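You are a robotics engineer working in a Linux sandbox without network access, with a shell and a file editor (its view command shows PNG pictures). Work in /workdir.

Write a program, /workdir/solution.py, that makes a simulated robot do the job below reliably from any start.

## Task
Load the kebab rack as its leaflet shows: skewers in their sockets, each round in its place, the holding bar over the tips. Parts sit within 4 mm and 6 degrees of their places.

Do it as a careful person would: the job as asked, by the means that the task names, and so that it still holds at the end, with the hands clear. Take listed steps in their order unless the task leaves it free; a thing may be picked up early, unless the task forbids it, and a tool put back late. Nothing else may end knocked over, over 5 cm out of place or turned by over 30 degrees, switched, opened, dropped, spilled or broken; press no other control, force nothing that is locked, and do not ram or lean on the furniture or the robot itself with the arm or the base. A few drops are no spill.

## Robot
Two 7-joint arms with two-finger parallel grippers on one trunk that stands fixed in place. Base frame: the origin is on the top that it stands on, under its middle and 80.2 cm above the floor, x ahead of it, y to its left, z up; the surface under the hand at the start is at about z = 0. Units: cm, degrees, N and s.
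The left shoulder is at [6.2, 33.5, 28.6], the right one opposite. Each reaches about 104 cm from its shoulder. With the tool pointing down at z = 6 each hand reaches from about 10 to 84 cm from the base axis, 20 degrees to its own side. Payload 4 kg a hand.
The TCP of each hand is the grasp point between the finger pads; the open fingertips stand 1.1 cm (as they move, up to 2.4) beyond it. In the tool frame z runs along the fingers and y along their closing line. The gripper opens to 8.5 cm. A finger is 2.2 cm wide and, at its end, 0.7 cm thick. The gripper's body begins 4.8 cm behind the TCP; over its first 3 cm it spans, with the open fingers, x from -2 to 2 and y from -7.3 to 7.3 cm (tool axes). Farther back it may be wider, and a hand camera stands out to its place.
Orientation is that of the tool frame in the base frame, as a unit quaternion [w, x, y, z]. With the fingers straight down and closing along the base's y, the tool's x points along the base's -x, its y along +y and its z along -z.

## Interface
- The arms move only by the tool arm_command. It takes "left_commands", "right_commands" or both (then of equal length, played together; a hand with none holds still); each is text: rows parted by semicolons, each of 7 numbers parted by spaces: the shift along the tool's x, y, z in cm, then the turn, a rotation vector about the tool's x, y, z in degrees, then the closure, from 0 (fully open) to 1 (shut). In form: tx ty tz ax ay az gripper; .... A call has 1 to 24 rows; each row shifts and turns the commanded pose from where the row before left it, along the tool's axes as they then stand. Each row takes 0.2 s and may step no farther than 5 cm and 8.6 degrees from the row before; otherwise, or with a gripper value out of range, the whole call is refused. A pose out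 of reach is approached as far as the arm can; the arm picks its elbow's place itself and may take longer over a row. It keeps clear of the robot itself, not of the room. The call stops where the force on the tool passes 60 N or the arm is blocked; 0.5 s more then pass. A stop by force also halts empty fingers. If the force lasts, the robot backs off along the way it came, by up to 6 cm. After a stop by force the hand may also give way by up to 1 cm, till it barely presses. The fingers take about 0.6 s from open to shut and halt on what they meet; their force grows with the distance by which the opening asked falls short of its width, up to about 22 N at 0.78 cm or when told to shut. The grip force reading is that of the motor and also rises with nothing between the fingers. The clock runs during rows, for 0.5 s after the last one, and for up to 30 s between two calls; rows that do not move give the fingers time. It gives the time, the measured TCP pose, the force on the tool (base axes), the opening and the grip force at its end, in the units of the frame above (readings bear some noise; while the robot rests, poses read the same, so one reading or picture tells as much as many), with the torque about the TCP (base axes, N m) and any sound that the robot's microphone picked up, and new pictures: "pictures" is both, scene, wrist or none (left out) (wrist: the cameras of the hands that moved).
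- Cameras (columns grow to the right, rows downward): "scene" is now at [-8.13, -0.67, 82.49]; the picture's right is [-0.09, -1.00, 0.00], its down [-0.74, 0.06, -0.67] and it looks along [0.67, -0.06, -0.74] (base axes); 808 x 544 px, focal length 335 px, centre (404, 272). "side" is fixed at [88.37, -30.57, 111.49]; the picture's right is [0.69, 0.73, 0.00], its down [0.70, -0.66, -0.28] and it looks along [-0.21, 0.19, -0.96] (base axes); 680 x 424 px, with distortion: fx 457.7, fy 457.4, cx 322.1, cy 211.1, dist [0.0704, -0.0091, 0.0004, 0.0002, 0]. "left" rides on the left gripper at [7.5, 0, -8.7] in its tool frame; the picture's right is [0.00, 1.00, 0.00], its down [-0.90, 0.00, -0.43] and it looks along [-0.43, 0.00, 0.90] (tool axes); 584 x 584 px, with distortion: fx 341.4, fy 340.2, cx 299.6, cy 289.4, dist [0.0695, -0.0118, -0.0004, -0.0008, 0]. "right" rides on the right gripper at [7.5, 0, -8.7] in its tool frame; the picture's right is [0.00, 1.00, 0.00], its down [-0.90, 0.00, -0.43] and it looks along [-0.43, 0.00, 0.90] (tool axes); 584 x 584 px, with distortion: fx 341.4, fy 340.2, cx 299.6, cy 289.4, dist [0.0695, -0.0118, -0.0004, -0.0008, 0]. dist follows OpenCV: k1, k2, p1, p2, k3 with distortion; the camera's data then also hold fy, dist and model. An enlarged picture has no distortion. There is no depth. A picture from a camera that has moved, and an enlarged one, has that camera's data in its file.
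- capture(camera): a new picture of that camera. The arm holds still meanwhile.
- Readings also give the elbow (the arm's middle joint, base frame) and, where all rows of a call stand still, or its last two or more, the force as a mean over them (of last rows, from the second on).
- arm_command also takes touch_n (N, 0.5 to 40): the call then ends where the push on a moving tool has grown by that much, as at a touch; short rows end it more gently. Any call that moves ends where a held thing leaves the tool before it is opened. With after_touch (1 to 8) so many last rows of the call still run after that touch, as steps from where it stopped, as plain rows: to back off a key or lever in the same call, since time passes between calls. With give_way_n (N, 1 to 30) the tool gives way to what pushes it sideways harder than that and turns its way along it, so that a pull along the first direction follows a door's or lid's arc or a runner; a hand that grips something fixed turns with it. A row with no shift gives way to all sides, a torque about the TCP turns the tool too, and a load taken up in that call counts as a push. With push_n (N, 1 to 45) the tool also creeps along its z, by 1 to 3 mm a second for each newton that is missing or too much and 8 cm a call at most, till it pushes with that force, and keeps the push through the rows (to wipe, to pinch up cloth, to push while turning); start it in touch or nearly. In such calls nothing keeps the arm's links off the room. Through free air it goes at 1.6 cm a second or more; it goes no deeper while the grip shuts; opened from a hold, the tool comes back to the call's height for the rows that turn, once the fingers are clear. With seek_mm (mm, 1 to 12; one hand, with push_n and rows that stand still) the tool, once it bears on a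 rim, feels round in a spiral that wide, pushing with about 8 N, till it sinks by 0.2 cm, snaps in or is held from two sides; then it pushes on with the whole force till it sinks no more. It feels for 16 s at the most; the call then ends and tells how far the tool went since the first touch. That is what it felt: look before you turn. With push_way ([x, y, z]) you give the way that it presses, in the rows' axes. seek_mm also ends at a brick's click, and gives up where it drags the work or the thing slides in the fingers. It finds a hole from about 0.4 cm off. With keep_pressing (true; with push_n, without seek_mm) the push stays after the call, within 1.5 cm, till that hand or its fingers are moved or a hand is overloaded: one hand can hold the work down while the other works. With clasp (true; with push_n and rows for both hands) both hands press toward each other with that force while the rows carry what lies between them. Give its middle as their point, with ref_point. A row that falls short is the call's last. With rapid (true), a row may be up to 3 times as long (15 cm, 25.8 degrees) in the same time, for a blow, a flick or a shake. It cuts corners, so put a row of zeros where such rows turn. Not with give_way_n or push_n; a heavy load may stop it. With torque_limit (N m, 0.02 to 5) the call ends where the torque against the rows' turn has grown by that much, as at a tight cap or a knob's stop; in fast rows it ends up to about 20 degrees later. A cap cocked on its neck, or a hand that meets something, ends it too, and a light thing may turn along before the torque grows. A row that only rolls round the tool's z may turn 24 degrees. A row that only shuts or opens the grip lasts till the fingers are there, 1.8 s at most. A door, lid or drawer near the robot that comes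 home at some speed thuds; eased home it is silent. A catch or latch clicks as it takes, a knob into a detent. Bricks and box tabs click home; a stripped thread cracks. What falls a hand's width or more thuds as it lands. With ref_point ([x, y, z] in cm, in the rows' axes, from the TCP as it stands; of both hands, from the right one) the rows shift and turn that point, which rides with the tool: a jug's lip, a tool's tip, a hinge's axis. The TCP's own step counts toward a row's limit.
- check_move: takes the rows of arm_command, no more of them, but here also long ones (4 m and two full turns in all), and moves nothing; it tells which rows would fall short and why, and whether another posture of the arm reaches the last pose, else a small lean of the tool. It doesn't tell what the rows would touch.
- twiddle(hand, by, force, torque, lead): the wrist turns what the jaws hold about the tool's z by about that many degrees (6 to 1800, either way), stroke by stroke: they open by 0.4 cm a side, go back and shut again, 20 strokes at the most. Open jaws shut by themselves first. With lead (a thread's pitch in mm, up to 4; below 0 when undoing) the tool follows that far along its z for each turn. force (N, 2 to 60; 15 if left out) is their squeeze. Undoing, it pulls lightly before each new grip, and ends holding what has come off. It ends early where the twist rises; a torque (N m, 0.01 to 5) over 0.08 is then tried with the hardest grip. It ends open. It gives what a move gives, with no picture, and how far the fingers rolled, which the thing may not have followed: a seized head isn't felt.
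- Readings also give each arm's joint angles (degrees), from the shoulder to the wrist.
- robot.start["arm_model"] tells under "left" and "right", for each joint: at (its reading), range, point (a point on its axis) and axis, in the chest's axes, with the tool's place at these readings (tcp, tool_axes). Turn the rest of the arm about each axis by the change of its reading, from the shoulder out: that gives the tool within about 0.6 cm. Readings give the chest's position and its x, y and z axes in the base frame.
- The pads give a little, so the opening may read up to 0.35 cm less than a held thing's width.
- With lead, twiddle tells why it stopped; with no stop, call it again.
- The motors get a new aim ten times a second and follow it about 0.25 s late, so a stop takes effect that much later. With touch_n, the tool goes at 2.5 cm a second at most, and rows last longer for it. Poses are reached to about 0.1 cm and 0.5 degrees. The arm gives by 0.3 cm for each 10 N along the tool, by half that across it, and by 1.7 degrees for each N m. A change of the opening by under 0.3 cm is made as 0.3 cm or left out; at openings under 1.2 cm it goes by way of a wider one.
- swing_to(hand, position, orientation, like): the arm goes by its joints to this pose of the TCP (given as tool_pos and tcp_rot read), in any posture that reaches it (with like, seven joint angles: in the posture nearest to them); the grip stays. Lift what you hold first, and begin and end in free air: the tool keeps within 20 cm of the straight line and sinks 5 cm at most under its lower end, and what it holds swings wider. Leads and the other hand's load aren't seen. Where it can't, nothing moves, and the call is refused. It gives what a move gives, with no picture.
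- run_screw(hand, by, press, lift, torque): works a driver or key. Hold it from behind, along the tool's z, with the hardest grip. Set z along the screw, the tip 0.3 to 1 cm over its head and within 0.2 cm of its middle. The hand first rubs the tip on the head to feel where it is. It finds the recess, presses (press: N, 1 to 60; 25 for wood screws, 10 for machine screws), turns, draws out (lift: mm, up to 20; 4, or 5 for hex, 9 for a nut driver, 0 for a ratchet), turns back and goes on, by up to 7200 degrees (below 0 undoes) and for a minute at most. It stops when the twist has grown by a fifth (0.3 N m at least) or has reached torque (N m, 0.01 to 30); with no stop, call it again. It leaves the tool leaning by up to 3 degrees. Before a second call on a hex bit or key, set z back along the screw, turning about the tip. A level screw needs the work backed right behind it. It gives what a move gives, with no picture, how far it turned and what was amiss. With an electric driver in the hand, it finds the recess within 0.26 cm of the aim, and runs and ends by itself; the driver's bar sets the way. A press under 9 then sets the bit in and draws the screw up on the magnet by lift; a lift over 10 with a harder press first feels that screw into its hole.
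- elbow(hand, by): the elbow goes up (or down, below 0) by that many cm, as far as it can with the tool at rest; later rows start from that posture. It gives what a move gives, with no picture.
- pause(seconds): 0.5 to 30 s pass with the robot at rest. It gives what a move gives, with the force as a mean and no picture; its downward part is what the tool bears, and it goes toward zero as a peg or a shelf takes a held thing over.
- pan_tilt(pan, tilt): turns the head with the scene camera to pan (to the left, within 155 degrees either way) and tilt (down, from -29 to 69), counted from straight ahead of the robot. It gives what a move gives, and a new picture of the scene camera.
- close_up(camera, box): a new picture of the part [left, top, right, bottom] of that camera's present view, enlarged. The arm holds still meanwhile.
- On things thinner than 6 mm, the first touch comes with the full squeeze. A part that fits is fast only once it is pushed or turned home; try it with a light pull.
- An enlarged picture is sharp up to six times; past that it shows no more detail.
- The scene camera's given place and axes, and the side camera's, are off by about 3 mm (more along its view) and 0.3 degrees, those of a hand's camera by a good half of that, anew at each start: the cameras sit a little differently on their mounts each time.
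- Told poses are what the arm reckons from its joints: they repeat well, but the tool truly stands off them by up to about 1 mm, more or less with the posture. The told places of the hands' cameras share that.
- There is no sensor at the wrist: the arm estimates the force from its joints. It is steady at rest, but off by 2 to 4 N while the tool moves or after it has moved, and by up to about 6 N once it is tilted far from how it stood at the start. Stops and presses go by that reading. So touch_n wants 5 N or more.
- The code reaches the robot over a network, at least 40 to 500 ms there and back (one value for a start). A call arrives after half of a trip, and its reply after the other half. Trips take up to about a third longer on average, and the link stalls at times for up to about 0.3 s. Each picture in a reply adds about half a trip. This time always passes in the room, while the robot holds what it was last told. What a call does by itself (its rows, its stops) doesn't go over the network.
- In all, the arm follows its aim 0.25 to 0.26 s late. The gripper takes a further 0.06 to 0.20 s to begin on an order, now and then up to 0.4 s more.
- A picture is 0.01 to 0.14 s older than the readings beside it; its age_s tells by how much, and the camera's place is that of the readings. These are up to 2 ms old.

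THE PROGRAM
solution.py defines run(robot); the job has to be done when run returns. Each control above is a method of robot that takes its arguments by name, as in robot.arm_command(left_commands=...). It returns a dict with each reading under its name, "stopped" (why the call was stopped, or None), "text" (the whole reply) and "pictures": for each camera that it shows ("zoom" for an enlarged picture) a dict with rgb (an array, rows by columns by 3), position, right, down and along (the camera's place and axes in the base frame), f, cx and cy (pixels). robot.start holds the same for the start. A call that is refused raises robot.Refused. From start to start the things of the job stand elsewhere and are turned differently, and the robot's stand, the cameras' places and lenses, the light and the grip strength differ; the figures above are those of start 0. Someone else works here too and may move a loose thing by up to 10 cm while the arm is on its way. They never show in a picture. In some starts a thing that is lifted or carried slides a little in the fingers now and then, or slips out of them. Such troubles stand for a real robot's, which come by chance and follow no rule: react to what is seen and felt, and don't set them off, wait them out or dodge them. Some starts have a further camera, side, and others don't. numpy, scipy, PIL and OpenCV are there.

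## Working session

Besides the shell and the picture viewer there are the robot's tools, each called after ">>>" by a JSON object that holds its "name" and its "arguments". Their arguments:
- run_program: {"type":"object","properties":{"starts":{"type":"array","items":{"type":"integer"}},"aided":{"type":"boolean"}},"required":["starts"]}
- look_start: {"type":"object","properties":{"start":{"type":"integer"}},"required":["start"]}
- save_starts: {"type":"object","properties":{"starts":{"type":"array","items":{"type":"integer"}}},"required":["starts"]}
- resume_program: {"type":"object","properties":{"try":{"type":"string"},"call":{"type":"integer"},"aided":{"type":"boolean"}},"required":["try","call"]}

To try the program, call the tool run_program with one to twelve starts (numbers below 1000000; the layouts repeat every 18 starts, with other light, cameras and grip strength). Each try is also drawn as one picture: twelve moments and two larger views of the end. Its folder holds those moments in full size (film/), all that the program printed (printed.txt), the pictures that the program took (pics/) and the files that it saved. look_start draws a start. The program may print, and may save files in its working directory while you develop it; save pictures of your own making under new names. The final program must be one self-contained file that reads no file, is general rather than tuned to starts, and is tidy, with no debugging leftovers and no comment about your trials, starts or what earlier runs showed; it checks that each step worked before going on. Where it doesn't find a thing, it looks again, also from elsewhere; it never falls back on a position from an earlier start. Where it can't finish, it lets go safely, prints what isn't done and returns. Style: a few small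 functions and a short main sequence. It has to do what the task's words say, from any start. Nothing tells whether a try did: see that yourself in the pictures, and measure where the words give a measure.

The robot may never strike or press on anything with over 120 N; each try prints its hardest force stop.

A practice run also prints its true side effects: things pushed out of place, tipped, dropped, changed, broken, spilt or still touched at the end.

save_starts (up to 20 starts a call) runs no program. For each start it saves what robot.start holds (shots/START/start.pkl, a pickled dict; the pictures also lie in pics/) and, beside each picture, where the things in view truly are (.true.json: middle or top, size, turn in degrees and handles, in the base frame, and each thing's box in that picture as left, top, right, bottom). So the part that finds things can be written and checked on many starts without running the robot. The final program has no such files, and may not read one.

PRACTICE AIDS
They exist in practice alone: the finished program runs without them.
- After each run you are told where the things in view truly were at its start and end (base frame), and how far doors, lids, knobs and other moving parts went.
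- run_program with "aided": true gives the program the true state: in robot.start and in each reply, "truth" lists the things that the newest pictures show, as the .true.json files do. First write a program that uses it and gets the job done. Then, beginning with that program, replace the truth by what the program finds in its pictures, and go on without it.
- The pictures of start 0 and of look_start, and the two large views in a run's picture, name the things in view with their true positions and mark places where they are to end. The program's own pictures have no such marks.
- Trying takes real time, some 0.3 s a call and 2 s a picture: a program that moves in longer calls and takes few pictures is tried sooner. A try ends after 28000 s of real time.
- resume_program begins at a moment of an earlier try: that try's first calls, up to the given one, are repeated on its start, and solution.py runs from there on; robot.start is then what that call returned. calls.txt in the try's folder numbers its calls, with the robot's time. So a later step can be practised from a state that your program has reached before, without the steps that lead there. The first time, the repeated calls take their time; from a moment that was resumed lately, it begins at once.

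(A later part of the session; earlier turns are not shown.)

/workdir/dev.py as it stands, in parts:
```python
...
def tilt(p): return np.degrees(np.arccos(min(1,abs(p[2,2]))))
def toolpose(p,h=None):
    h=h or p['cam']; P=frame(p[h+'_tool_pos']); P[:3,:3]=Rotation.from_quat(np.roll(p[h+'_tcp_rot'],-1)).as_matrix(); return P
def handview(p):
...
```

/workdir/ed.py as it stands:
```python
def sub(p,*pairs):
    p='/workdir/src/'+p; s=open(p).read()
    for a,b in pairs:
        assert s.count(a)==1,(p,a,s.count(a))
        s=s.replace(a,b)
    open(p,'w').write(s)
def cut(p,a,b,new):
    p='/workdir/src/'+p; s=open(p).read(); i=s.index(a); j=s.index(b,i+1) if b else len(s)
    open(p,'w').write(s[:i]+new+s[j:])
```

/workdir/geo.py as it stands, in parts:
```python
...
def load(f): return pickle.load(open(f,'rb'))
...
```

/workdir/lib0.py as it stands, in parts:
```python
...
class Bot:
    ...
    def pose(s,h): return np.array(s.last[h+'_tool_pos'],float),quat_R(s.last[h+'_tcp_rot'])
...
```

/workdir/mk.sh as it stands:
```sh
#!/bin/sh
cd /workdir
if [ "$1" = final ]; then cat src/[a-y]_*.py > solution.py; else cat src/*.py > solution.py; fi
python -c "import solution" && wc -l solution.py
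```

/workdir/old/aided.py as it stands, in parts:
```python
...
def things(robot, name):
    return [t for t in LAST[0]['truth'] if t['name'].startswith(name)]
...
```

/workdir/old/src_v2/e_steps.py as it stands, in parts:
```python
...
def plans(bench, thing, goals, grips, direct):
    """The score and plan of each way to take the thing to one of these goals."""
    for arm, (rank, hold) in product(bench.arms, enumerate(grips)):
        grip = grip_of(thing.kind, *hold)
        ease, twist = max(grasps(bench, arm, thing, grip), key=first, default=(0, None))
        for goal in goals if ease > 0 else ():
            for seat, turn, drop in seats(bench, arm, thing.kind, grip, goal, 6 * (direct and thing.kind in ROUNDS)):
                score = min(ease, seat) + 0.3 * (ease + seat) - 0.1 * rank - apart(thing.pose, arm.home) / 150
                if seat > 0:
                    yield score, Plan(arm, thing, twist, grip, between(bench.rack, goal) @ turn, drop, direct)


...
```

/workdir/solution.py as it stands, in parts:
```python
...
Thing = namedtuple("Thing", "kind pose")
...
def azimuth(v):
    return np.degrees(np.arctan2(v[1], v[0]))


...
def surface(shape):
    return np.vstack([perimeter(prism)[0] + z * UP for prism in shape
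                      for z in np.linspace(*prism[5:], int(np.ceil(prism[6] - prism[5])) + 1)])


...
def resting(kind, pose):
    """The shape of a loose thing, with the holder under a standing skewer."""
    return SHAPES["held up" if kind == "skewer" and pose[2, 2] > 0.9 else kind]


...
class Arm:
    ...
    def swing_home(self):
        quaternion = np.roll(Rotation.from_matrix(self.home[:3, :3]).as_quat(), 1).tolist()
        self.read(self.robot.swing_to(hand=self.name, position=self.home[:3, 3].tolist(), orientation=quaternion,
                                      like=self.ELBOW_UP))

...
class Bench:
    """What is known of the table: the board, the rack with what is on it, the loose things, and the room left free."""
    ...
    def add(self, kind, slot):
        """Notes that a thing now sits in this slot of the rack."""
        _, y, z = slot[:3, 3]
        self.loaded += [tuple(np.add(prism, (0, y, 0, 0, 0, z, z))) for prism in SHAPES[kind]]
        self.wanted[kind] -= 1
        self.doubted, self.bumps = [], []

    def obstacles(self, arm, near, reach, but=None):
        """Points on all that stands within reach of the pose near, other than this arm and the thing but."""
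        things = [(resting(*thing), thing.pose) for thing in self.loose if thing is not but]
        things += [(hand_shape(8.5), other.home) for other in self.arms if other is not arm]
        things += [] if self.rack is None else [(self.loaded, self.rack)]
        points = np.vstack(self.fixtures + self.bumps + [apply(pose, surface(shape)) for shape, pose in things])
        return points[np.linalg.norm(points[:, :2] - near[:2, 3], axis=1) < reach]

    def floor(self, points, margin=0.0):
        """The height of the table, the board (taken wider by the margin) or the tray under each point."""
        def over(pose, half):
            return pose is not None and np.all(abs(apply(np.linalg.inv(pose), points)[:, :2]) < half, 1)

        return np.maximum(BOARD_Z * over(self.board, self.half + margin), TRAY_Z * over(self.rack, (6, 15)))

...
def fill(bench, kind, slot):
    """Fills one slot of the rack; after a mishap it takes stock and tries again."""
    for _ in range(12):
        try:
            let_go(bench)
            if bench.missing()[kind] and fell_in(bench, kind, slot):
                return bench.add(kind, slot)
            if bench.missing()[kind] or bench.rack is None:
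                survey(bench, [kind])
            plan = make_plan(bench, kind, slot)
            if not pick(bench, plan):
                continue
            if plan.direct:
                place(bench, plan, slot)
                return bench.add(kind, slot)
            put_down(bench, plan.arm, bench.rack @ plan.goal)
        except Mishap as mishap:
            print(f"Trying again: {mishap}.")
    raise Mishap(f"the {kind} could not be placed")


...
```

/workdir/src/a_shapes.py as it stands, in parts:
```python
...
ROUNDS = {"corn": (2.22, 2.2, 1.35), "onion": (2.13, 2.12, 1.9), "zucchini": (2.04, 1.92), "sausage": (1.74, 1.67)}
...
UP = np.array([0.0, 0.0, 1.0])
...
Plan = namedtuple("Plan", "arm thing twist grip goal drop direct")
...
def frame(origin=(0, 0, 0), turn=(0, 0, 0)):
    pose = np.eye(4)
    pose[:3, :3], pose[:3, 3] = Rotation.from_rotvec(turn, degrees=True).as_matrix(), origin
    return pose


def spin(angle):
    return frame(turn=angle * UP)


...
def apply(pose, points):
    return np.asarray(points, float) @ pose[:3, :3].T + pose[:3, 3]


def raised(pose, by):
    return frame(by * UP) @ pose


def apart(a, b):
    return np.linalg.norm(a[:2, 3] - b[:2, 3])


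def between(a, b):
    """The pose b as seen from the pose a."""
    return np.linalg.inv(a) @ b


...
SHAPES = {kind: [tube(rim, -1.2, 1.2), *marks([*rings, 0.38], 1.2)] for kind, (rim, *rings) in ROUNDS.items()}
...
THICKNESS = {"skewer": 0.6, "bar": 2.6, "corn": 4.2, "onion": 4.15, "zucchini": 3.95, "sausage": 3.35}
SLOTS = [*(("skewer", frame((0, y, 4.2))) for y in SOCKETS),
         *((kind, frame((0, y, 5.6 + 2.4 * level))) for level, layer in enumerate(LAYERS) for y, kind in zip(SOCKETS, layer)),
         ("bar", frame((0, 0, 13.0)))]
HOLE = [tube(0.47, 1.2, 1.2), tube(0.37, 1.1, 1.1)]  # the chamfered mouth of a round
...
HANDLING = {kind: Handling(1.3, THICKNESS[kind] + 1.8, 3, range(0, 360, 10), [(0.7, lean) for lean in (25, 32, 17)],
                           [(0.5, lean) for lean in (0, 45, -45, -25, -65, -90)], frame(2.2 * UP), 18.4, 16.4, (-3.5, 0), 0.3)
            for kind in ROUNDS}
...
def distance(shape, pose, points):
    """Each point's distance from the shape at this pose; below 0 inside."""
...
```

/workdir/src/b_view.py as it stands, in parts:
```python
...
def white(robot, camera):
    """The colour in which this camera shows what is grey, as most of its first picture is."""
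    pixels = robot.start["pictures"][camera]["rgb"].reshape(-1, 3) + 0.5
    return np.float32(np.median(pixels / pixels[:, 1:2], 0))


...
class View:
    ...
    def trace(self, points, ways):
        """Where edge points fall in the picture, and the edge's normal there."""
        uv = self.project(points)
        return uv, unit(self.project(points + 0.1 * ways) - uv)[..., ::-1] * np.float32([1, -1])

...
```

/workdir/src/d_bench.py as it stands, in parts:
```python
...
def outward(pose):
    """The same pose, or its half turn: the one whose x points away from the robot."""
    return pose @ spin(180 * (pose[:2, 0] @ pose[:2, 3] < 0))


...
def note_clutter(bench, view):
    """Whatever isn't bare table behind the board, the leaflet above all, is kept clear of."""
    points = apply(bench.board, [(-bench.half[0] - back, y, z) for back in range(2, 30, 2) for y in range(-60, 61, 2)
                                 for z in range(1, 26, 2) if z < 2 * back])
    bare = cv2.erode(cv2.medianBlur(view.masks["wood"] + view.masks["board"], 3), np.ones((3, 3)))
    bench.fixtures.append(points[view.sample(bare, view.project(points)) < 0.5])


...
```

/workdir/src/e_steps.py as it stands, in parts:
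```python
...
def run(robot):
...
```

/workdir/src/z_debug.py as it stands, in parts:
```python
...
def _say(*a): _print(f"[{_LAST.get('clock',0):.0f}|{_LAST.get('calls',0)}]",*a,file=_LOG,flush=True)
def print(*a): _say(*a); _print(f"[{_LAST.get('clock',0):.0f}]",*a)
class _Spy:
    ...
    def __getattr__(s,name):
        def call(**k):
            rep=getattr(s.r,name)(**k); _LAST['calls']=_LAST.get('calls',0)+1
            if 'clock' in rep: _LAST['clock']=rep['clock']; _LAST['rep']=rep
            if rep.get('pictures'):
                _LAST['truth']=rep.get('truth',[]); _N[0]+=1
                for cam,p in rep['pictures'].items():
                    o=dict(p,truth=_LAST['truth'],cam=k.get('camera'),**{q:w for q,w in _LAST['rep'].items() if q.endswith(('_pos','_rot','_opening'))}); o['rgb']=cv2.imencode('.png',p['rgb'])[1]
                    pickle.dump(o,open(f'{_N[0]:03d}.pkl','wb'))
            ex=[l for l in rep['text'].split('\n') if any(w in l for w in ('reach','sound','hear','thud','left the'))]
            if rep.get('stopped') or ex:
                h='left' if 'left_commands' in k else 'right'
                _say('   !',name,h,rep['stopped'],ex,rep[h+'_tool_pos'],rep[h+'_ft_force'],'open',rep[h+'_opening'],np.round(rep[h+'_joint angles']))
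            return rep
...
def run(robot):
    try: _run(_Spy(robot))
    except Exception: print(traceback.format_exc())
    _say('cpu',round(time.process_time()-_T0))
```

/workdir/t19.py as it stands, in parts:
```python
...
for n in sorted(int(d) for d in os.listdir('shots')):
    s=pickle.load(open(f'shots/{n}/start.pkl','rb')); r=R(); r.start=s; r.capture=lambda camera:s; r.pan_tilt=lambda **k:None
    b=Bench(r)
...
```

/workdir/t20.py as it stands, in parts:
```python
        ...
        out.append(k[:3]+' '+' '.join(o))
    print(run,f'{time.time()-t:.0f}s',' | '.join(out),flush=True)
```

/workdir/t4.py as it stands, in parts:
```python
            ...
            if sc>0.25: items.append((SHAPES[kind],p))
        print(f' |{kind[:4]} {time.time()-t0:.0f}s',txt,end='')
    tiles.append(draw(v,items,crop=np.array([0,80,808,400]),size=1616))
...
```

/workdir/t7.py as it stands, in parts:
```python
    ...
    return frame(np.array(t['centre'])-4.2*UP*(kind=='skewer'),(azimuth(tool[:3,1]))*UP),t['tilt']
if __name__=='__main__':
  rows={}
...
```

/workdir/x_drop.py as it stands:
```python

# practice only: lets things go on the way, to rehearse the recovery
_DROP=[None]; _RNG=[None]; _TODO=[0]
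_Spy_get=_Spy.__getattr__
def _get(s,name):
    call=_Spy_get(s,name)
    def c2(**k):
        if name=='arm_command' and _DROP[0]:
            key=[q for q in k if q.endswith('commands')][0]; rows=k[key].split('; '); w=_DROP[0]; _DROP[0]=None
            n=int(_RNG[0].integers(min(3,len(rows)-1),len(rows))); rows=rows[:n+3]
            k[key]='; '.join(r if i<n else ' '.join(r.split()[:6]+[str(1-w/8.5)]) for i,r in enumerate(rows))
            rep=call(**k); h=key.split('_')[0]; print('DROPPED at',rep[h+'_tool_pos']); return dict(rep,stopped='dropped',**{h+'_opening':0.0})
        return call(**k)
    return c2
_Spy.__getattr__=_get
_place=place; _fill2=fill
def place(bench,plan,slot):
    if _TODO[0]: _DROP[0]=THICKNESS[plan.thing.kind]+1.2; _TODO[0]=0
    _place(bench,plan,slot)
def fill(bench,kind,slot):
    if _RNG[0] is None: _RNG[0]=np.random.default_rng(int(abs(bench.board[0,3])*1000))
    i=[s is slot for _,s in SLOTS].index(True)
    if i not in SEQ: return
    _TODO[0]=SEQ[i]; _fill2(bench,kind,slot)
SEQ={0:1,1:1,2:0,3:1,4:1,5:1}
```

>>> {"name": "run_program", "arguments": {"starts": [35,127,19,24], "aided": true}}

```text
start 35: the program ran to its end; ended at 32 s after 12 calls; force stops 0; side effects: none; picture: runs/023_start35/film.png
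truly, at the start (base frame, cm): steel skewer middle [67.5, 16.0, 7.8], turned 90.0 degrees; steel skewer middle [67.5, 23.0, 7.8], turned 90.0 degrees; steel skewer middle [67.5, 30.0, 7.8], turned 90.0 degrees; corn round middle [42.7, -15.3, 2.2], turned -25.0 degrees; onion round middle [59.8, -37.8, 2.2], turned 21.0 degrees; zucchini round middle [59.9, -28.4, 2.2], turned -6.0 degrees; sausage round middle [68.1, -27.7, 2.2], turned 13.0 degrees; corn round middle [72.4, -35.2, 2.2], turned -91.0 degrees; sausage round middle [69.0, -15.1, 2.2], turned -47.0 degrees; zucchini round middle [53.0, -26.8, 2.2], turned 125.0 degrees; sausage round middle [45.1, -31.7, 2.2], turned -12.0 degrees; onion round middle [44.0, -24.4, 2.2], turned 178.0 degrees; holding bar middle [52.5, 23.0, 2.6], turned 90.0 degrees; kebab leaflet middle [26.0, -3.1, 13.3], turned 92.0 degrees; kebab rack middle [58.5, -7.0, 7.6], turned 90.0 degrees; blue prep board middle [59.0, -7.0, 1.7], turned 90.0 degrees
truly, at the end (base frame, cm): steel skewer middle [67.5, 16.0, 7.8], turned 90.0 degrees; steel skewer middle [67.5, 23.0, 7.8], turned 90.0 degrees; steel skewer middle [67.5, 30.0, 7.8], turned 90.0 degrees; corn round middle [42.7, -15.3, 2.2], turned -25.0 degrees; onion round middle [59.8, -37.8, 2.2], turned 21.0 degrees; zucchini round middle [59.9, -28.4, 2.2], turned -6.0 degrees; sausage round middle [68.1, -27.7, 2.2], turned 13.0 degrees; corn round middle [72.4, -35.2, 2.2], turned -91.0 degrees; sausage round middle [69.0, -15.1, 2.2], turned -47.0 degrees; zucchini round middle [53.0, -26.8, 2.2], turned 125.0 degrees; sausage round middle [45.1, -31.7, 2.2], turned -12.0 degrees; onion round middle [44.0, -24.4, 2.2], turned 178.0 degrees; holding bar middle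 [52.5, 23.0, 2.6], turned 90.0 degrees; kebab rack middle [58.5, -7.0, 7.6], turned 90.0 degrees; blue prep board middle [59.0, -7.0, 1.7], turned 90.0 degrees; kebab leaflet middle [26.0, -3.1, 13.3], turned 92.0 degrees
[32] Traceback (most recent call last):
  File "solution.py", line 1072, in run
    try: _run(_Spy(robot))
         ~~~~^^^^^^^^^^^^^
  File "solution.py", line 987, in run
    fill(bench, *to_do[0])
    ~~~~^^^^^^^^^^^^^^^^^^
  File "solution.py", line 1098, in fill
    _TODO[0]=SEQ[i]; _fill2(bench,kind,slot)
                     ~~~~~~^^^^^^^^^^^^^^^^^
  File "solution.py", line 1065, in fill
    try: _fill(bench,kind,slot); _say('DONE',kind)
         ~~~~~^^^^^^^^^^^^^^^^^
  File "solution.py", line 966, in fill
    plan = make_plan(bench, kind, slot)
  File "solution.py", line 1059, in make_plan
    return _make_plan(bench,kind,slot)
  File "solution.py", line 1035, in g
    try: out=f(*a,**k)
             ~^^^^^^^^
  File "solution.py", line 828, in make_plan
    plan = (best_plan(bench, thing, goal, HANDLING[kind].grips, True) or detour(bench, thing, goal)
            ~~~~~~~~~^^^^^^^^^^^^^^^^^^^^^^^^^^^^^^^^^^^^^^^^^^^^^^^^
  File "solution.py", line 806, in best_plan
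    options += [(score, Plan(arm, thing, twist, grip, between(bench.rack, goal) @ turn, drop, direct))] * (seat > 0)
               ~~~~~~~~~~~~~~~~~~~~~~~~~~~~~~~~~~~~~~~~~~~~~~~~~~~~~~~~~~~~~~~~~~~~~~~~~~~~~~~~~~~~~~~~~^~~~~~~~~~~~
TypeError: can't multiply sequence by non-int of type 'numpy.bool'

start 127: the program ran to its end; ended at 30 s after 12 calls; force stops 0; side effects: none; picture: runs/023_start127/film.png
truly, at the start (base frame, cm): steel skewer middle [62.5, 21.0, 7.8], turned 90.0 degrees; steel skewer middle [62.5, 28.0, 7.8], turned 90.0 degrees; steel skewer middle [62.5, 35.0, 7.8], turned 90.0 degrees; corn round middle [56.0, -22.8, 2.2], turned 61.0 degrees; onion round middle [65.3, -30.5, 2.2], turned -109.0 degrees; zucchini round middle [37.7, -26.3, 2.2], turned 26.0 degrees; sausage round middle [64.3, -45.0, 2.2], turned -1.0 degrees; corn round middle [42.4, -18.4, 2.2], turned 78.0 degrees; sausage round middle [43.6, -10.9, 2.2], turned -6.0 degrees; zucchini round middle [65.5, -10.4, 2.2], turned -178.0 degrees; sausage round middle [56.4, -47.9, 1.9], turned 106.0 degrees; onion round middle [70.6, -38.4, 2.2], turned -15.0 degrees; holding bar middle [47.5, 28.0, 2.6], turned 90.0 degrees; kebab rack middle [53.5, -2.0, 7.6], turned 90.0 degrees; blue prep board middle [54.0, -2.0, 1.7], turned 90.0 degrees; kebab leaflet middle [19.9, 0.8, 13.3], turned 100.0 degrees
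truly, at the end (base frame, cm): steel skewer middle [62.5, 21.0, 7.8], turned 90.0 degrees; steel skewer middle [62.5, 28.0, 7.8], turned 90.0 degrees; steel skewer middle [62.5, 35.0, 7.8], turned 90.0 degrees; corn round middle [56.0, -22.8, 2.2], turned 61.0 degrees; onion round middle [65.3, -30.5, 2.2], turned -109.0 degrees; zucchini round middle [37.7, -26.3, 2.2], turned 26.0 degrees; sausage round middle [64.3, -45.0, 2.2], turned -1.0 degrees; corn round middle [42.4, -18.4, 2.2], turned 78.0 degrees; sausage round middle [43.6, -10.9, 2.2], turned -6.0 degrees; zucchini round middle [65.5, -10.4, 2.2], turned -178.0 degrees; sausage round middle [56.4, -47.9, 1.9], turned 106.0 degrees; onion round middle [70.6, -38.4, 2.2], turned -15.0 degrees; holding bar middle [47.5, 28.0, 2.6], turned 90.0 degrees; kebab rack middle [53.5, -2.0, 7.6], turned 90.0 degrees; blue prep board middle [54.0, -2.0, 1.7], turned 90.0 degrees; kebab leaflet middle [19.9, 0.8, 13.3], turned 100.0 degrees
[29] Traceback (most recent call last):
  File "solution.py", line 1072, in run
    try: _run(_Spy(robot))
         ~~~~^^^^^^^^^^^^^
  File "solution.py", line 987, in run
    fill(bench, *to_do[0])
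    ~~~~^^^^^^^^^^^^^^^^^^
  File "solution.py", line 1098, in fill
    _TODO[0]=SEQ[i]; _fill2(bench,kind,slot)
                     ~~~~~~^^^^^^^^^^^^^^^^^
  File "solution.py", line 1065, in fill
    try: _fill(bench,kind,slot); _say('DONE',kind)
         ~~~~~^^^^^^^^^^^^^^^^^
  File "solution.py", line 966, in fill
    plan = make_plan(bench, kind, slot)
  File "solution.py", line 1059, in make_plan
    return _make_plan(bench,kind,slot)
  File "solution.py", line 1035, in g
    try: out=f(*a,**k)
             ~^^^^^^^^
  File "solution.py", line 828, in make_plan
    plan = (best_plan(bench, thing, goal, HANDLING[kind].grips, True) or detour(bench, thing, goal)
            ~~~~~~~~~^^^^^^^^^^^^^^^^^^^^^^^^^^^^^^^^^^^^^^^^^^^^^^^^
  File "solution.py", line 806, in best_plan
    options += [(score, Plan(arm, thing, twist, grip, between(bench.rack, goal) @ turn, drop, direct))] * (seat > 0)
               ~~~~~~~~~~~~~~~~~~~~~~~~~~~~~~~~~~~~~~~~~~~~~~~~~~~~~~~~~~~~~~~~~~~~~~~~~~~~~~~~~~~~~~~~~^~~~~~~~~~~~
TypeError: can't multiply sequence by non-int of type 'numpy.bool'

start 19: the program ran to its end; ended at 31 s after 12 calls; force stops 0; side effects: none; picture: runs/023_start19/film.png
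truly, at the start (base frame, cm): steel skewer middle [62.5, 21.0, 7.8], turned 90.0 degrees; steel skewer middle [62.5, 28.0, 7.8], turned 90.0 degrees; steel skewer middle [62.5, 35.0, 7.8], turned 90.0 degrees; corn round middle [56.0, -22.8, 2.2], turned 61.0 degrees; onion round middle [65.3, -30.5, 2.2], turned -109.0 degrees; zucchini round middle [37.7, -26.3, 2.2], turned 26.0 degrees; sausage round middle [64.3, -45.0, 2.2], turned -1.0 degrees; corn round middle [42.4, -18.4, 2.2], turned 78.0 degrees; sausage round middle [43.6, -10.9, 2.2], turned -6.0 degrees; zucchini round middle [65.5, -10.4, 2.2], turned -178.0 degrees; sausage round middle [56.4, -47.9, 1.9], turned 106.0 degrees; onion round middle [70.6, -38.4, 2.2], turned -15.0 degrees; holding bar middle [47.5, 28.0, 2.6], turned 90.0 degrees; kebab leaflet middle [19.9, 0.8, 13.3], turned 100.0 degrees; kebab rack middle [53.5, -2.0, 7.6], turned 90.0 degrees; blue prep board middle [54.0, -2.0, 1.7], turned 90.0 degrees
truly, at the end (base frame, cm): steel skewer middle [62.5, 21.0, 7.8], turned 90.0 degrees; steel skewer middle [62.5, 28.0, 7.8], turned 90.0 degrees; steel skewer middle [62.5, 35.0, 7.8], turned 90.0 degrees; corn round middle [56.0, -22.8, 2.2], turned 61.0 degrees; onion round middle [65.3, -30.5, 2.2], turned -109.0 degrees; zucchini round middle [37.7, -26.3, 2.2], turned 26.0 degrees; sausage round middle [64.3, -45.0, 2.2], turned -1.0 degrees; corn round middle [42.4, -18.4, 2.2], turned 78.0 degrees; sausage round middle [43.6, -10.9, 2.2], turned -6.0 degrees; zucchini round middle [65.5, -10.4, 2.2], turned -178.0 degrees; sausage round middle [56.4, -47.9, 1.9], turned 106.0 degrees; onion round middle [70.6, -38.4, 2.2], turned -15.0 degrees; holding bar middle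 [47.5, 28.0, 2.6], turned 90.0 degrees; kebab rack middle [53.5, -2.0, 7.6], turned 90.0 degrees; blue prep board middle [54.0, -2.0, 1.7], turned 90.0 degrees; kebab leaflet middle [19.9, 0.8, 13.3], turned 100.0 degrees
[30] Traceback (most recent call last):
  File "solution.py", line 1072, in run
    try: _run(_Spy(robot))
         ~~~~^^^^^^^^^^^^^
  File "solution.py", line 987, in run
    fill(bench, *to_do[0])
    ~~~~^^^^^^^^^^^^^^^^^^
  File "solution.py", line 1098, in fill
    _TODO[0]=SEQ[i]; _fill2(bench,kind,slot)
                     ~~~~~~^^^^^^^^^^^^^^^^^
  File "solution.py", line 1065, in fill
    try: _fill(bench,kind,slot); _say('DONE',kind)
         ~~~~~^^^^^^^^^^^^^^^^^
  File "solution.py", line 966, in fill
    plan = make_plan(bench, kind, slot)
  File "solution.py", line 1059, in make_plan
    return _make_plan(bench,kind,slot)
  File "solution.py", line 1035, in g
    try: out=f(*a,**k)
             ~^^^^^^^^
  File "solution.py", line 828, in make_plan
    plan = (best_plan(bench, thing, goal, HANDLING[kind].grips, True) or detour(bench, thing, goal)
            ~~~~~~~~~^^^^^^^^^^^^^^^^^^^^^^^^^^^^^^^^^^^^^^^^^^^^^^^^
  File "solution.py", line 806, in best_plan
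    options += [(score, Plan(arm, thing, twist, grip, between(bench.rack, goal) @ turn, drop, direct))] * (seat > 0)
               ~~~~~~~~~~~~~~~~~~~~~~~~~~~~~~~~~~~~~~~~~~~~~~~~~~~~~~~~~~~~~~~~~~~~~~~~~~~~~~~~~~~~~~~~~^~~~~~~~~~~~
TypeError: can't multiply sequence by non-int of type 'numpy.bool'

start 24: the program ran to its end; ended at 31 s after 11 calls; force stops 0; side effects: none; picture: runs/023_start24/film.png
truly, at the start (base frame, cm): steel skewer middle [67.5, 36.0, 7.8], turned 90.0 degrees; steel skewer middle [67.5, 43.0, 7.8], turned 90.0 degrees; steel skewer middle [67.5, 50.0, 7.8], turned 90.0 degrees; corn round middle [58.1, -32.8, 2.0], turned -4.0 degrees; onion round middle [69.0, 19.3, 2.2], turned -145.0 degrees; zucchini round middle [68.6, -15.1, 2.2], turned 177.0 degrees; sausage round middle [58.4, -11.1, 2.2], turned -20.0 degrees; corn round middle [73.3, 9.9, 2.2], turned -67.0 degrees; sausage round middle [60.2, -20.7, 2.2], turned 87.0 degrees; zucchini round middle [44.0, -19.1, 2.2], turned -89.0 degrees; sausage round middle [71.4, -0.3, 2.2], turned 51.0 degrees; onion round middle [47.7, -7.1, 2.2], turned -119.0 degrees; holding bar middle [52.5, 43.0, 2.6], turned 90.0 degrees; kebab rack middle [58.5, 13.0, 7.6], turned 90.0 degrees; blue prep board middle [59.0, 13.0, 1.7], turned 90.0 degrees; kebab leaflet middle [28.3, 12.3, 13.3], turned 93.0 degrees
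truly, at the end (base frame, cm): steel skewer middle [67.5, 36.0, 7.8], turned 90.0 degrees; steel skewer middle [67.5, 43.0, 7.8], turned 90.0 degrees; steel skewer middle [67.5, 50.0, 7.8], turned 90.0 degrees; corn round middle [58.1, -32.8, 2.0], turned -4.0 degrees; onion round middle [69.0, 19.3, 2.2], turned -145.0 degrees; zucchini round middle [68.6, -15.1, 2.2], turned 177.0 degrees; sausage round middle [58.4, -11.1, 2.2], turned -20.0 degrees; corn round middle [73.3, 9.9, 2.2], turned -67.0 degrees; sausage round middle [60.2, -20.7, 2.2], turned 87.0 degrees; zucchini round middle [44.0, -19.1, 2.2], turned -89.0 degrees; sausage round middle [71.4, -0.3, 2.2], turned 51.0 degrees; onion round middle [47.7, -7.1, 2.2], turned -119.0 degrees; holding bar middle [52.5, 43.0, 2.6], turned 90.0 degrees; kebab rack middle [58.5, 13.0, 7.6], turned 90.0 degrees; blue prep board middle [59.0, 13.0, 1.7], turned 90.0 degrees; kebab leaflet middle [28.3, 12.3, 13.3], turned 93.0 degrees
[30] Traceback (most recent call last):
  File "solution.py", line 1072, in run
    try: _run(_Spy(robot))
         ~~~~^^^^^^^^^^^^^
  File "solution.py", line 987, in run
    fill(bench, *to_do[0])
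    ~~~~^^^^^^^^^^^^^^^^^^
  File "solution.py", line 1098, in fill
    _TODO[0]=SEQ[i]; _fill2(bench,kind,slot)
                     ~~~~~~^^^^^^^^^^^^^^^^^
  File "solution.py", line 1065, in fill
    try: _fill(bench,kind,slot); _say('DONE',kind)
         ~~~~~^^^^^^^^^^^^^^^^^
  File "solution.py", line 966, in fill
    plan = make_plan(bench, kind, slot)
  File "solution.py", line 1059, in make_plan
    return _make_plan(bench,kind,slot)
  File "solution.py", line 1035, in g
    try: out=f(*a,**k)
             ~^^^^^^^^
  File "solution.py", line 828, in make_plan
    plan = (best_plan(bench, thing, goal, HANDLING[kind].grips, True) or detour(bench, thing, goal)
            ~~~~~~~~~^^^^^^^^^^^^^^^^^^^^^^^^^^^^^^^^^^^^^^^^^^^^^^^^
  File "solution.py", line 806, in best_plan
    options += [(score, Plan(arm, thing, twist, grip, between(bench.rack, goal) @ turn, drop, direct))] * (seat > 0)
               ~~~~~~~~~~~~~~~~~~~~~~~~~~~~~~~~~~~~~~~~~~~~~~~~~~~~~~~~~~~~~~~~~~~~~~~~~~~~~~~~~~~~~~~~~^~~~~~~~~~~~
TypeError: can't multiply sequence by non-int of type 'numpy.bool'
```

```bash
cd /workdir && python - <<'E'
from ed import *
sub('e_steps.py',('''            options += [(score, Plan(arm, thing, twist, grip, between(bench.rack, goal) @ turn, drop, direct))] * (seat > 0)
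''','''            if seat > 0:
                options.append((score, Plan(arm, thing, twist, grip, between(bench.rack, goal) @ turn, drop, direct)))
'''))
sub('z_debug.py',("print(traceback.format_exc())","_say(traceback.format_exc()); print(traceback.format_exc()[-300:])"))
E
cat > mock.py <<'E'
"""kinematic mock: real planner and sequencing, perfect vision"""
import dev,sys
from dev import *
class World:
    class Refused(Exception): pass
    def __init__(s,n):
        s.start=pickle.load(open(f'shots/{n}/start.pkl','rb')); T={}
        for f in glob.glob(f'shots/{n}/pics/*.true.json')+glob.glob(f'shots/{100+(n-100)%18}/pics/*.true.json'):
            for t in json.load(open(f))['things']:
                if 'centre' in t: T[t['name'],tuple(np.round(t['centre'][:2]))]=t
        s.things=[]; s.calls=0; s.rows=0
        for (name,_),t in T.items():
            k=next((k for k in ['rack','bar','skewer',*ROUNDS] if k in name),None); c=t['centre']
            if k=='rack': s.rack=outward(frame((*c[:2],0),(t['yaw']-90)*UP))
            elif k: s.things.append([k,frame((*c[:2],{'skewer':3.6,'bar':2.6}.get(k,2.2)),(t['yaw']-90)*UP)])
        s.pose={h:toolpose(s.start,h) for h in('left','right')}; s.open={h:8.5 for h in s.pose}; s.held={h:None for h in s.pose}
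    def reply(s,**k):
        s.calls+=1; r=dict(stopped=None,**k)
        for h,p in s.pose.items(): r[h+'_tool_pos']=p[:3,3]; r[h+'_tcp_rot']=np.roll(Rotation.from_matrix(p[:3,:3]).as_quat(),1); r[h+'_opening']=s.open[h]
        return r
    def swing_to(s,hand,position,orientation,like):
        s.pose[hand]=toolpose({'x_tool_pos':position,'x_tcp_rot':orientation},'x'); return s.reply()
    def arm_command(s,**k):
        key=[q for q in k if q.endswith('commands')][0]; h=key[:-9]
        for row in k[key].split(';'):
            v=np.array(row.split(),float); assert np.linalg.norm(v[:3])<=5 and np.linalg.norm(v[3:6])<=8.6,row; s.rows+=1
            s.pose[h]=s.pose[h]@frame(v[:3],v[3:6]); w=8.5*(1-v[6])
            if s.held[h]:
                t,rel=s.held[h]; t[1]=s.pose[h]@rel
                if w>0.1: s.held[h]=None; s.settle(t)
            if w<0.1 and not s.held[h]:
                t=min(s.things,key=lambda t:distance(SHAPES[t[0]],t[1],apply(s.pose[h],(0,0,1.3))[None])[0]); s.held[h]=(t,between(s.pose[h],t[1]))
            s.open[h]=THICKNESS[s.held[h][0][0]] if s.held[h] else w
        return s.reply()
    def settle(s,t):
        for k,slot in SLOTS:
            g=s.rack@slot
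            if k==t[0] and apart(g,t[1])<0.4 and -0.3<t[1][2,3]-g[2,3]<6.5 and not any(np.allclose(o[1],g) for o in s.things): t[1]=g; t.append('in'); return
        t[1]=raised(t[1],HANDLING[t[0]].lying[2,3]-t[1][2,3])
    def capture(s,camera): return {'pictures':{camera:None}}
    def close_up(s,camera,box): return {'pictures':{'zoom':None}}
W=[None]
class MV:
    def __init__(s,*a): s.hiding=[]
    def shows(s,p,h): return np.ones(len(p),bool)
    def discount(s,*a): pass
    def box(s,p): return [0,0,1,1]
def align(p,ref,kind):
    if kind=='bar': return max((p@frame(turn=(0,f,0))@spin(a) for a in(0,180) for f in (0,180)),key=lambda q:np.trace(q[:3,:3].T@ref[:3,:3]))
    return max((p@frame(turn=(0,f,0))@spin(a) for a in range(0,360,2) for f in((0,) if kind=='skewer' else(0,180))),key=lambda q:np.trace(q[:3,:3].T@ref[:3,:3]))
def mfit(views,shape,pose,*a,**k):
    kind=next((k for k,v in SHAPES.items() if v is shape),'rack').replace('held up','skewer')
    if shape is HOLE or kind=='rack': return 0.6,pose
    t=min((t for t in W[0].things if t[0]==kind),key=lambda t:np.linalg.norm((t[1]-pose)[:3,3]))
    return (0.6,align(t[1],pose,kind)) if np.linalg.norm((t[1]-pose)[:3,3])<3 else (0,pose)
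def mspot(views,kind,poses,places): return [(0.6,W[0].rack)] if kind=='rack' else [(0.6,t[1]) for t in W[0].things if t[0]==kind and len(t)==2]
def mboard(b):
    b.board=W[0].rack@frame((0.5,0,0)); b.half=np.array([18.5,45]); note_clutter(b,RealView(W[0].start['pictures']['scene'],white(W[0],'scene')))
RealView=View
dev.View=MV; dev.fit=mfit; dev.spot=mspot; dev.find_board=mboard; dev.match=lambda v,k,p:mfit(v,SHAPES[k],p)
dev.locate=lambda v,k,poses,near,reach: mfit(v,SHAPES[k],frame(near*(1-UP))@poses[0])
if __name__=='__main__':
    for n in map(int,sys.argv[1:]):
        W[0]=w=World(n); t=time.time(); dev.run(w); print(n,sum(len(t)==3 for t in w.things),'of',len(w.things),'calls',w.calls,'rows',w.rows,f'{time.time()-t:.0f}s',flush=True)
E
(python mock.py 0 1 5 13 > v/o1 2>&1 & python mock.py 6 8 14 17 > v/o2 2>&1; wait); tail -n 20 v/o1 v/o2
```

```text
==> v/o1 <==
The rack is loaded.
0 13 of 13 calls 194 rows 1297 45s
The rack is loaded.
1 13 of 13 calls 189 rows 1287 48s
The rack is loaded.
5 13 of 13 calls 203 rows 1412 37s
The rack is loaded.
13 13 of 13 calls 178 rows 1131 42s

==> v/o2 <==
The rack is loaded.
6 13 of 13 calls 194 rows 1330 59s
The rack is loaded.
8 13 of 13 calls 196 rows 1300 41s
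The rack is loaded.
14 13 of 13 calls 184 rows 1161 37s
The rack is loaded.
17 13 of 13 calls 190 rows 1248 41s
```

```bash
cd /workdir && ./mk.sh && cat src/*.py x_drop.py > solution.py && cat > mock2.py <<'E'
"""random dropped poses: does the planner get them into the slot?"""
from mock import *
import io,contextlib
def trial(seed,want):
    rng=np.random.default_rng(seed); W[0]=w=World(int(rng.integers(18)))
    b=Bench(w)
    for a in b.arms: a.swing_home()
    mboard(b); b.rack=w.rack
    i={'skewer':rng.integers(3),'round':rng.integers(3,12),'bar':12}[want]
    for kind,slot in SLOTS[:i+1]:
        t=min((t for t in w.things if t[0]==kind and len(t)==2),key=lambda t:apart(t[1],w.rack)); src=t[1]
        if kind=='skewer': b.fixtures.append(apply(src,surface(SHAPES['held up'][4:])))
        if slot is not SLOTS[i][1]: t[1]=w.rack@slot; t.append('in'); b.add(kind,slot)
    b.loose=[Thing(*o) for o in w.things if len(o)==2 and o is not t]; pts=b.obstacles(None,w.rack,70); pts=pts[pts[:,2]>2.25]
    for _ in range(999):
        f=rng.uniform(0.2,1); c=(1-f)*src[:3,3]+f*(w.rack@slot)[:3,3]+rng.normal(0,3,3); c[2]=0
        if kind=='skewer': p=frame(c+2.4*UP)@spin(rng.uniform(0,360))@frame(turn=(96.7,0,0))
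        elif kind=='bar': p=frame(c+1.4*UP)@spin(azimuth(w.rack[:3,0])+rng.normal(0,15))
        else: p=frame(c+2.2*UP) if rng.random()<0.55 else frame(c+(1+ROUNDS[kind][0])*UP)@spin(rng.uniform(0,360))@frame(turn=(90,0,0))
        body=apply(p,surface(SHAPES[kind])); fl=b.floor(body)
        if fl.min()<1: continue
        p=raised(p,{1:0,1.4:0.4}[fl.max()] if fl.min()==fl.max() else (1.2 if kind!='skewer' else 0.7))
        if distance(SHAPES[kind],p,pts).min()>0.02: break
    t[1]=p; b.loose.append(Thing(kind,p)); b.last_stop=c; b.wanted[kind]=1; keep=[o for o in w.things if o[0]==kind and len(o)==2 and o is not t]
    for o in keep: o[0]='x'+kind
    b.fixtures+=[apply(o.pose,surface(resting(*o))) for o in b.loose[:-1] if o.kind==kind]; b.loose=[o for o in b.loose[:-1] if o.kind!=kind]+b.loose[-1:]
    w.things=[o for o in w.things if o[0][0]!='x']
    plans=[]; mp=dev.make_plan
    def spy(*a):
        if len(plans)>4: raise KeyboardInterrupt
        plans.append(None); q=mp(*a); plans[-1]=f"{q.thing.kind[:3]}{'>' if q.direct else 'v'}{tilt(q.grip):.0f}"; return q
    dev.make_plan=spy; out=io.StringIO(); t0=time.time()
    try:
        with contextlib.redirect_stdout(out): dev.fill(b,kind,slot)
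    except (Mishap,KeyboardInterrupt): pass
    dev.make_plan=mp; rel=between(w.rack,p)
    print(seed,'OK ' if len(t)==3 else 'BAD',kind,'slot',i,rel[:3,3].round(1),f't{tilt(p):.0f} az{azimuth(rel[:3,2] if tilt(p)>5 else rel[:3,0]):.0f}',plans,f'{time.time()-t0:.0f}s',set(out.getvalue().replace('Trying again: ','').split('\n')[:-1]) or '',flush=True)
for seed in eval(sys.argv[2]): trial(seed,sys.argv[1])
E
(timeout 1100 python mock2.py skewer 'range(24)' > v/o1 2>&1; timeout 1100 python mock2.py round 'range(40)' > v/o2 2>&1 ) > /dev/null 2>&1 &
```

```text
1075 solution.py
```

>>> {"name": "run_program", "arguments": {"starts": [35,127,13,24], "aided": true}}

```text
start 35: the program ran to its end; ended at 1078 s after 262 calls; force stops 0; side effects: none; picture: runs/024_start35/film.png
truly, at the start (base frame, cm): steel skewer middle [67.5, 16.0, 7.8], turned 90.0 degrees; steel skewer middle [67.5, 23.0, 7.8], turned 90.0 degrees; steel skewer middle [67.5, 30.0, 7.8], turned 90.0 degrees; corn round middle [42.7, -15.3, 2.2], turned -25.0 degrees; onion round middle [59.8, -37.8, 2.2], turned 21.0 degrees; zucchini round middle [59.9, -28.4, 2.2], turned -6.0 degrees; sausage round middle [68.1, -27.7, 2.2], turned 13.0 degrees; corn round middle [72.4, -35.2, 2.2], turned -91.0 degrees; sausage round middle [69.0, -15.1, 2.2], turned -47.0 degrees; zucchini round middle [53.0, -26.8, 2.2], turned 125.0 degrees; sausage round middle [45.1, -31.7, 2.2], turned -12.0 degrees; onion round middle [44.0, -24.4, 2.2], turned 178.0 degrees; holding bar middle [52.5, 23.0, 2.6], turned 90.0 degrees; kebab leaflet middle [26.0, -3.1, 13.3], turned 92.0 degrees; kebab rack middle [58.5, -7.0, 7.6], turned 90.0 degrees; blue prep board middle [59.0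, -7.0, 1.7], turned 90.0 degrees
truly, at the end (base frame, cm): steel skewer middle [58.9, -13.8, 8.4], turned -137.0 degrees; steel skewer middle [61.1, -7.7, 2.3], turned -27.0 degrees; steel skewer middle [59.1, -6.7, 8.4], turned 116.0 degrees; corn round middle [58.9, -13.8, 5.6], turned 117.0 degrees; onion round middle [59.8, -37.8, 2.2], turned 21.0 degrees; zucchini round middle [59.9, -28.4, 2.2], turned -6.0 degrees; sausage round middle [68.1, -27.7, 2.2], turned 13.0 degrees; corn round middle [72.4, -35.2, 2.2], turned -91.0 degrees; sausage round middle [69.0, -15.1, 2.2], turned -47.0 degrees; zucchini round middle [53.0, -26.8, 2.2], turned 125.0 degrees; sausage round middle [45.1, -31.7, 2.2], turned -12.0 degrees; onion round middle [59.1, -6.7, 5.6], turned -163.0 degrees; holding bar middle [52.5, 23.0, 2.6], turned 90.0 degrees; tea towel middle [25.2, -47.9, 2.3], its own corners [[35.9, -48.9, 0.3], [29.6, -38.6, 0.4], [29.6, -45.0, 6.1], [12.4, -63.4, 0.8]], 23% lying open
[95] DROPPED at [63.45, 4.75, 17.12]
[95] Trying again: the skewer has left the fingers.
[239] DROPPED at [57.3, -5.93, 19.3]
[239] Trying again: the skewer has left the fingers.
[320] Trying again: no skewer is in reach.
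[414] Trying again: the skewer is not where it was.
[438] Trying again: no skewer is in reach.
[480] Trying again: no skewer is in reach.
[512] Trying again: no skewer is in reach.
[712] Trying again: no skewer is in reach.
[757] SKIP skewer
[820] DROPPED at [52.43, -11.77, 18.59]
[820] Trying again: the corn has left the fingers.
[940] DROPPED at [59.36, -2.71, 20.94]
[940] Trying again: the onion has left the fingers.
[1078] The rack is loaded.

start 127: the program ran to its end; ended at 788 s after 293 calls; force stops 0; side effects: none; picture: runs/024_start127/film.png
truly, at the start (base frame, cm): steel skewer middle [62.5, 21.0, 7.8], turned 90.0 degrees; steel skewer middle [62.5, 28.0, 7.8], turned 90.0 degrees; steel skewer middle [62.5, 35.0, 7.8], turned 90.0 degrees; corn round middle [56.0, -22.8, 2.2], turned 61.0 degrees; onion round middle [65.3, -30.5, 2.2], turned -109.0 degrees; zucchini round middle [37.7, -26.3, 2.2], turned 26.0 degrees; sausage round middle [64.3, -45.0, 2.2], turned -1.0 degrees; corn round middle [42.4, -18.4, 2.2], turned 78.0 degrees; sausage round middle [43.6, -10.9, 2.2], turned -6.0 degrees; zucchini round middle [65.5, -10.4, 2.2], turned -178.0 degrees; sausage round middle [56.4, -47.9, 1.9], turned 106.0 degrees; onion round middle [70.6, -38.4, 2.2], turned -15.0 degrees; holding bar middle [47.5, 28.0, 2.6], turned 90.0 degrees; kebab rack middle [53.5, -2.0, 7.6], turned 90.0 degrees; blue prep board middle [54.0, -2.0, 1.7], turned 90.0 degrees; kebab leaflet middle [19.9, 0.8, 13.3], turned 100.0 degrees
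truly, at the end (base frame, cm): steel skewer middle [53.5, -9.0, 8.4], turned -6.0 degrees; steel skewer middle [53.5, -2.0, 8.4], turned -42.0 degrees; steel skewer middle [53.5, 5.0, 8.4], turned -15.0 degrees; corn round middle [53.5, -9.0, 5.6], turned 70.0 degrees; onion round middle [53.4, -2.0, 5.6], turned 84.0 degrees; zucchini round middle [37.7, -26.3, 2.2], turned 26.0 degrees; sausage round middle [64.3, -45.0, 2.2], turned -1.0 degrees; corn round middle [42.4, -19.7, 2.2], turned 9.0 degrees; sausage round middle [43.6, -10.9, 2.2], turned -6.0 degrees; zucchini round middle [53.5, 5.0, 5.6], turned 67.0 degrees; sausage round middle [56.4, -48.0, 1.9], turned 107.0 degrees; onion round middle [70.6, -38.4, 2.2], turned -15.0 degrees; holding bar middle [47.5, 28.0, 2.6], turned 90.0 degrees; tea towel middle [20.2, -42.9, 2.3], its own corners [[30.9, -43.9, 0.3], [24.6, -33.6, 0.4], [24.6, -40.0, 6.1], [7.4, -58.4, 0.8]], 23% lying open
[87] DROPPED at [55.96, -3.09, 18.9]
[87] Trying again: the skewer has left the fingers.
[233] DROPPED at [59.5, 17.55, 17.13]
[233] Trying again: the skewer has left the fingers.
[379] DROPPED at [55.07, -5.43, 20.26]
[379] Trying again: the corn has left the fingers.
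[505] DROPPED at [59.34, -9.9, 17.72]
[505] Trying again: the onion has left the fingers.
[634] DROPPED at [54.8, 1.22, 20.3]
[634] Trying again: the zucchini has left the fingers.
[788] The rack is loaded.

start 13: the program ran to its end; ended at 739 s after 206 calls; force stops 0; side effects: kebab skewer1 is still touched; kebab leaflet is still touched; picture: runs/024_start13/film.png
truly, at the start (base frame, cm): steel skewer middle [43.5, 30.7, 7.8], turned 135.0 degrees; steel skewer middle [38.5, 35.7, 7.8], turned 135.0 degrees; steel skewer middle [33.6, 40.7, 7.8], turned 135.0 degrees; corn round middle [63.9, 16.3, 2.2], turned 118.0 degrees; onion round middle [88.2, -8.9, 2.2], turned 133.0 degrees; zucchini round middle [81.0, -26.3, 2.2], turned 80.0 degrees; sausage round middle [89.3, -19.2, 2.2], turned 117.0 degrees; corn round middle [51.3, -7.4, 2.2], turned 42.0 degrees; sausage round middle [56.1, -10.6, 2.2], turned -47.0 degrees; zucchini round middle [70.0, -2.4, 2.2], turned 166.0 degrees; sausage round middle [61.4, -20.6, 2.2], turned -62.0 degrees; onion round middle [69.0, 9.2, 2.2], turned -20.0 degrees; holding bar middle [27.9, 25.1, 2.6], turned 135.0 degrees; kebab leaflet middle [29.3, -17.7, 13.3], turned 148.0 degrees; kebab rack middle [53.4, 8.1, 7.6], turned 135.0 degrees; blue prep board middle [53.7, 8.5, 1.7], turned 135.0 degrees
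truly, at the end (base frame, cm): steel skewer middle [58.3, 3.0, 8.4], turned 155.0 degrees; steel skewer middle [57.3, -8.5, 17.0], turned -123.0 degrees; steel skewer middle [54.0, 14.4, 3.2], turned -56.0 degrees; corn round middle [63.9, 16.3, 2.2], turned 118.0 degrees; onion round middle [88.2, -8.9, 2.2], turned 133.0 degrees; zucchini round middle [81.0, -26.3, 2.2], turned 80.0 degrees; sausage round middle [89.3, -19.2, 2.2], turned 117.0 degrees; corn round middle [51.3, -7.4, 2.2], turned 42.0 degrees; sausage round middle [56.1, -10.6, 2.2], turned -47.0 degrees; zucchini round middle [70.0, -2.4, 2.2], turned 166.0 degrees; sausage round middle [61.4, -20.6, 2.2], turned -62.0 degrees; onion round middle [69.0, 9.2, 2.2], turned -20.0 degrees; holding bar middle [27.9, 25.1, 2.6], turned 135.0 degrees; kebab rack middle [53.4, 8.0, 7.6], turned 135.0 degrees; blue prep board middle [53.7, 8.5, 1.7], turned 135.0 degrees; kebab leaflet middle [30.1, -18.0, 13.3], turned 147.0 degrees
[88] DROPPED at [58.19, 4.67, 19.44]
[88] Trying again: the skewer has left the fingers.
[197] DROPPED at [49.61, 15.71, 18.61]
[197] Trying again: the skewer has left the fingers.
[416] SKIP skewer
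[453] Trying again: the rack is not where it was.
[521] Trying again: the skewer is not where it was.
[554] Trying again: no skewer is in reach.
[654] Trying again: the arm was stopped.
[666] Trying again: the arm was stopped.
[676] Trying again: the arm was stopped.
[686] Trying again: the arm was stopped.
[694] Trying again: the arm was stopped.
[704] Trying again: the arm was stopped.
[712] Trying again: the arm was stopped.
[721] Trying again: the arm was stopped.
[730] Trying again: the arm was stopped.
[730] Stopped, as the skewer could not be placed. Not placed: skewer, corn, onion, zucchini, sausage, corn, sausage, zucchini, sausage, onion, bar

start 24: the program ran to its end; ended at 543 s after 180 calls; force stops 0; side effects: none; picture: runs/024_start24/film.png
truly, at the start (base frame, cm): steel skewer middle [67.5, 36.0, 7.8], turned 90.0 degrees; steel skewer middle [67.5, 43.0, 7.8], turned 90.0 degrees; steel skewer middle [67.5, 50.0, 7.8], turned 90.0 degrees; corn round middle [58.1, -32.8, 2.0], turned -4.0 degrees; onion round middle [69.0, 19.3, 2.2], turned -145.0 degrees; zucchini round middle [68.6, -15.1, 2.2], turned 177.0 degrees; sausage round middle [58.4, -11.1, 2.2], turned -20.0 degrees; corn round middle [73.3, 9.9, 2.2], turned -67.0 degrees; sausage round middle [60.2, -20.7, 2.2], turned 87.0 degrees; zucchini round middle [44.0, -19.1, 2.2], turned -89.0 degrees; sausage round middle [71.4, -0.3, 2.2], turned 51.0 degrees; onion round middle [47.7, -7.1, 2.2], turned -119.0 degrees; holding bar middle [52.5, 43.0, 2.6], turned 90.0 degrees; kebab rack middle [58.5, 13.0, 7.6], turned 90.0 degrees; blue prep board middle [59.0, 13.0, 1.7], turned 90.0 degrees; kebab leaflet middle [28.3, 12.3, 13.3], turned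 93.0 degrees
truly, at the end (base frame, cm): steel skewer middle [61.6, 8.8, 2.3], turned -15.0 degrees; steel skewer middle [58.5, 6.0, 8.4], turned 67.0 degrees; steel skewer middle [75.4, 33.9, 1.9], turned 174.0 degrees; corn round middle [58.1, -32.8, 2.0], turned -4.0 degrees; onion round middle [69.0, 19.3, 2.2], turned -145.0 degrees; zucchini round middle [68.6, -15.1, 2.2], turned 177.0 degrees; sausage round middle [58.4, -11.1, 2.2], turned -20.0 degrees; corn round middle [73.3, 9.9, 2.2], turned -67.0 degrees; sausage round middle [60.2, -20.7, 2.2], turned 87.0 degrees; zucchini round middle [44.0, -19.1, 2.2], turned -89.0 degrees; sausage round middle [71.4, -0.3, 2.2], turned 51.0 degrees; onion round middle [47.7, -7.1, 2.2], turned -119.0 degrees; holding bar middle [52.5, 43.0, 2.6], turned 90.0 degrees; tea towel middle [25.2, -27.9, 2.3], its own corners [[35.9, -28.9, 0.3], [29.6, -18.6, 0.4], [29.6, -25.0, 6.1], [12.4, -43.4, 0.8]], 23% lying open
[85] DROPPED at [61.35, 15.21, 18.49]
[85] Trying again: the skewer has left the fingers.
[362] DROPPED at [68.86, 34.04, 17.43]
[362] Trying again: the skewer has left the fingers.
[430] Trying again: the skewer is not where it was.
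[460] Trying again: no skewer is in reach.
[495] Trying again: no skewer is in reach.
[528] Trying again: the arm was stopped.
[530] Trying again: the arm was stopped.
[531] Trying again: the arm was stopped.
[533] Trying again: the arm was stopped.
[534] Trying again: the arm was stopped.
[536] Trying again: the arm was stopped.
[537] Trying again: the arm was stopped.
[537] Stopped, as the skewer could not be placed. Not placed: skewer, skewer, corn, onion, zucchini, sausage, corn, sausage, zucchini, sausage, onion, bar
```

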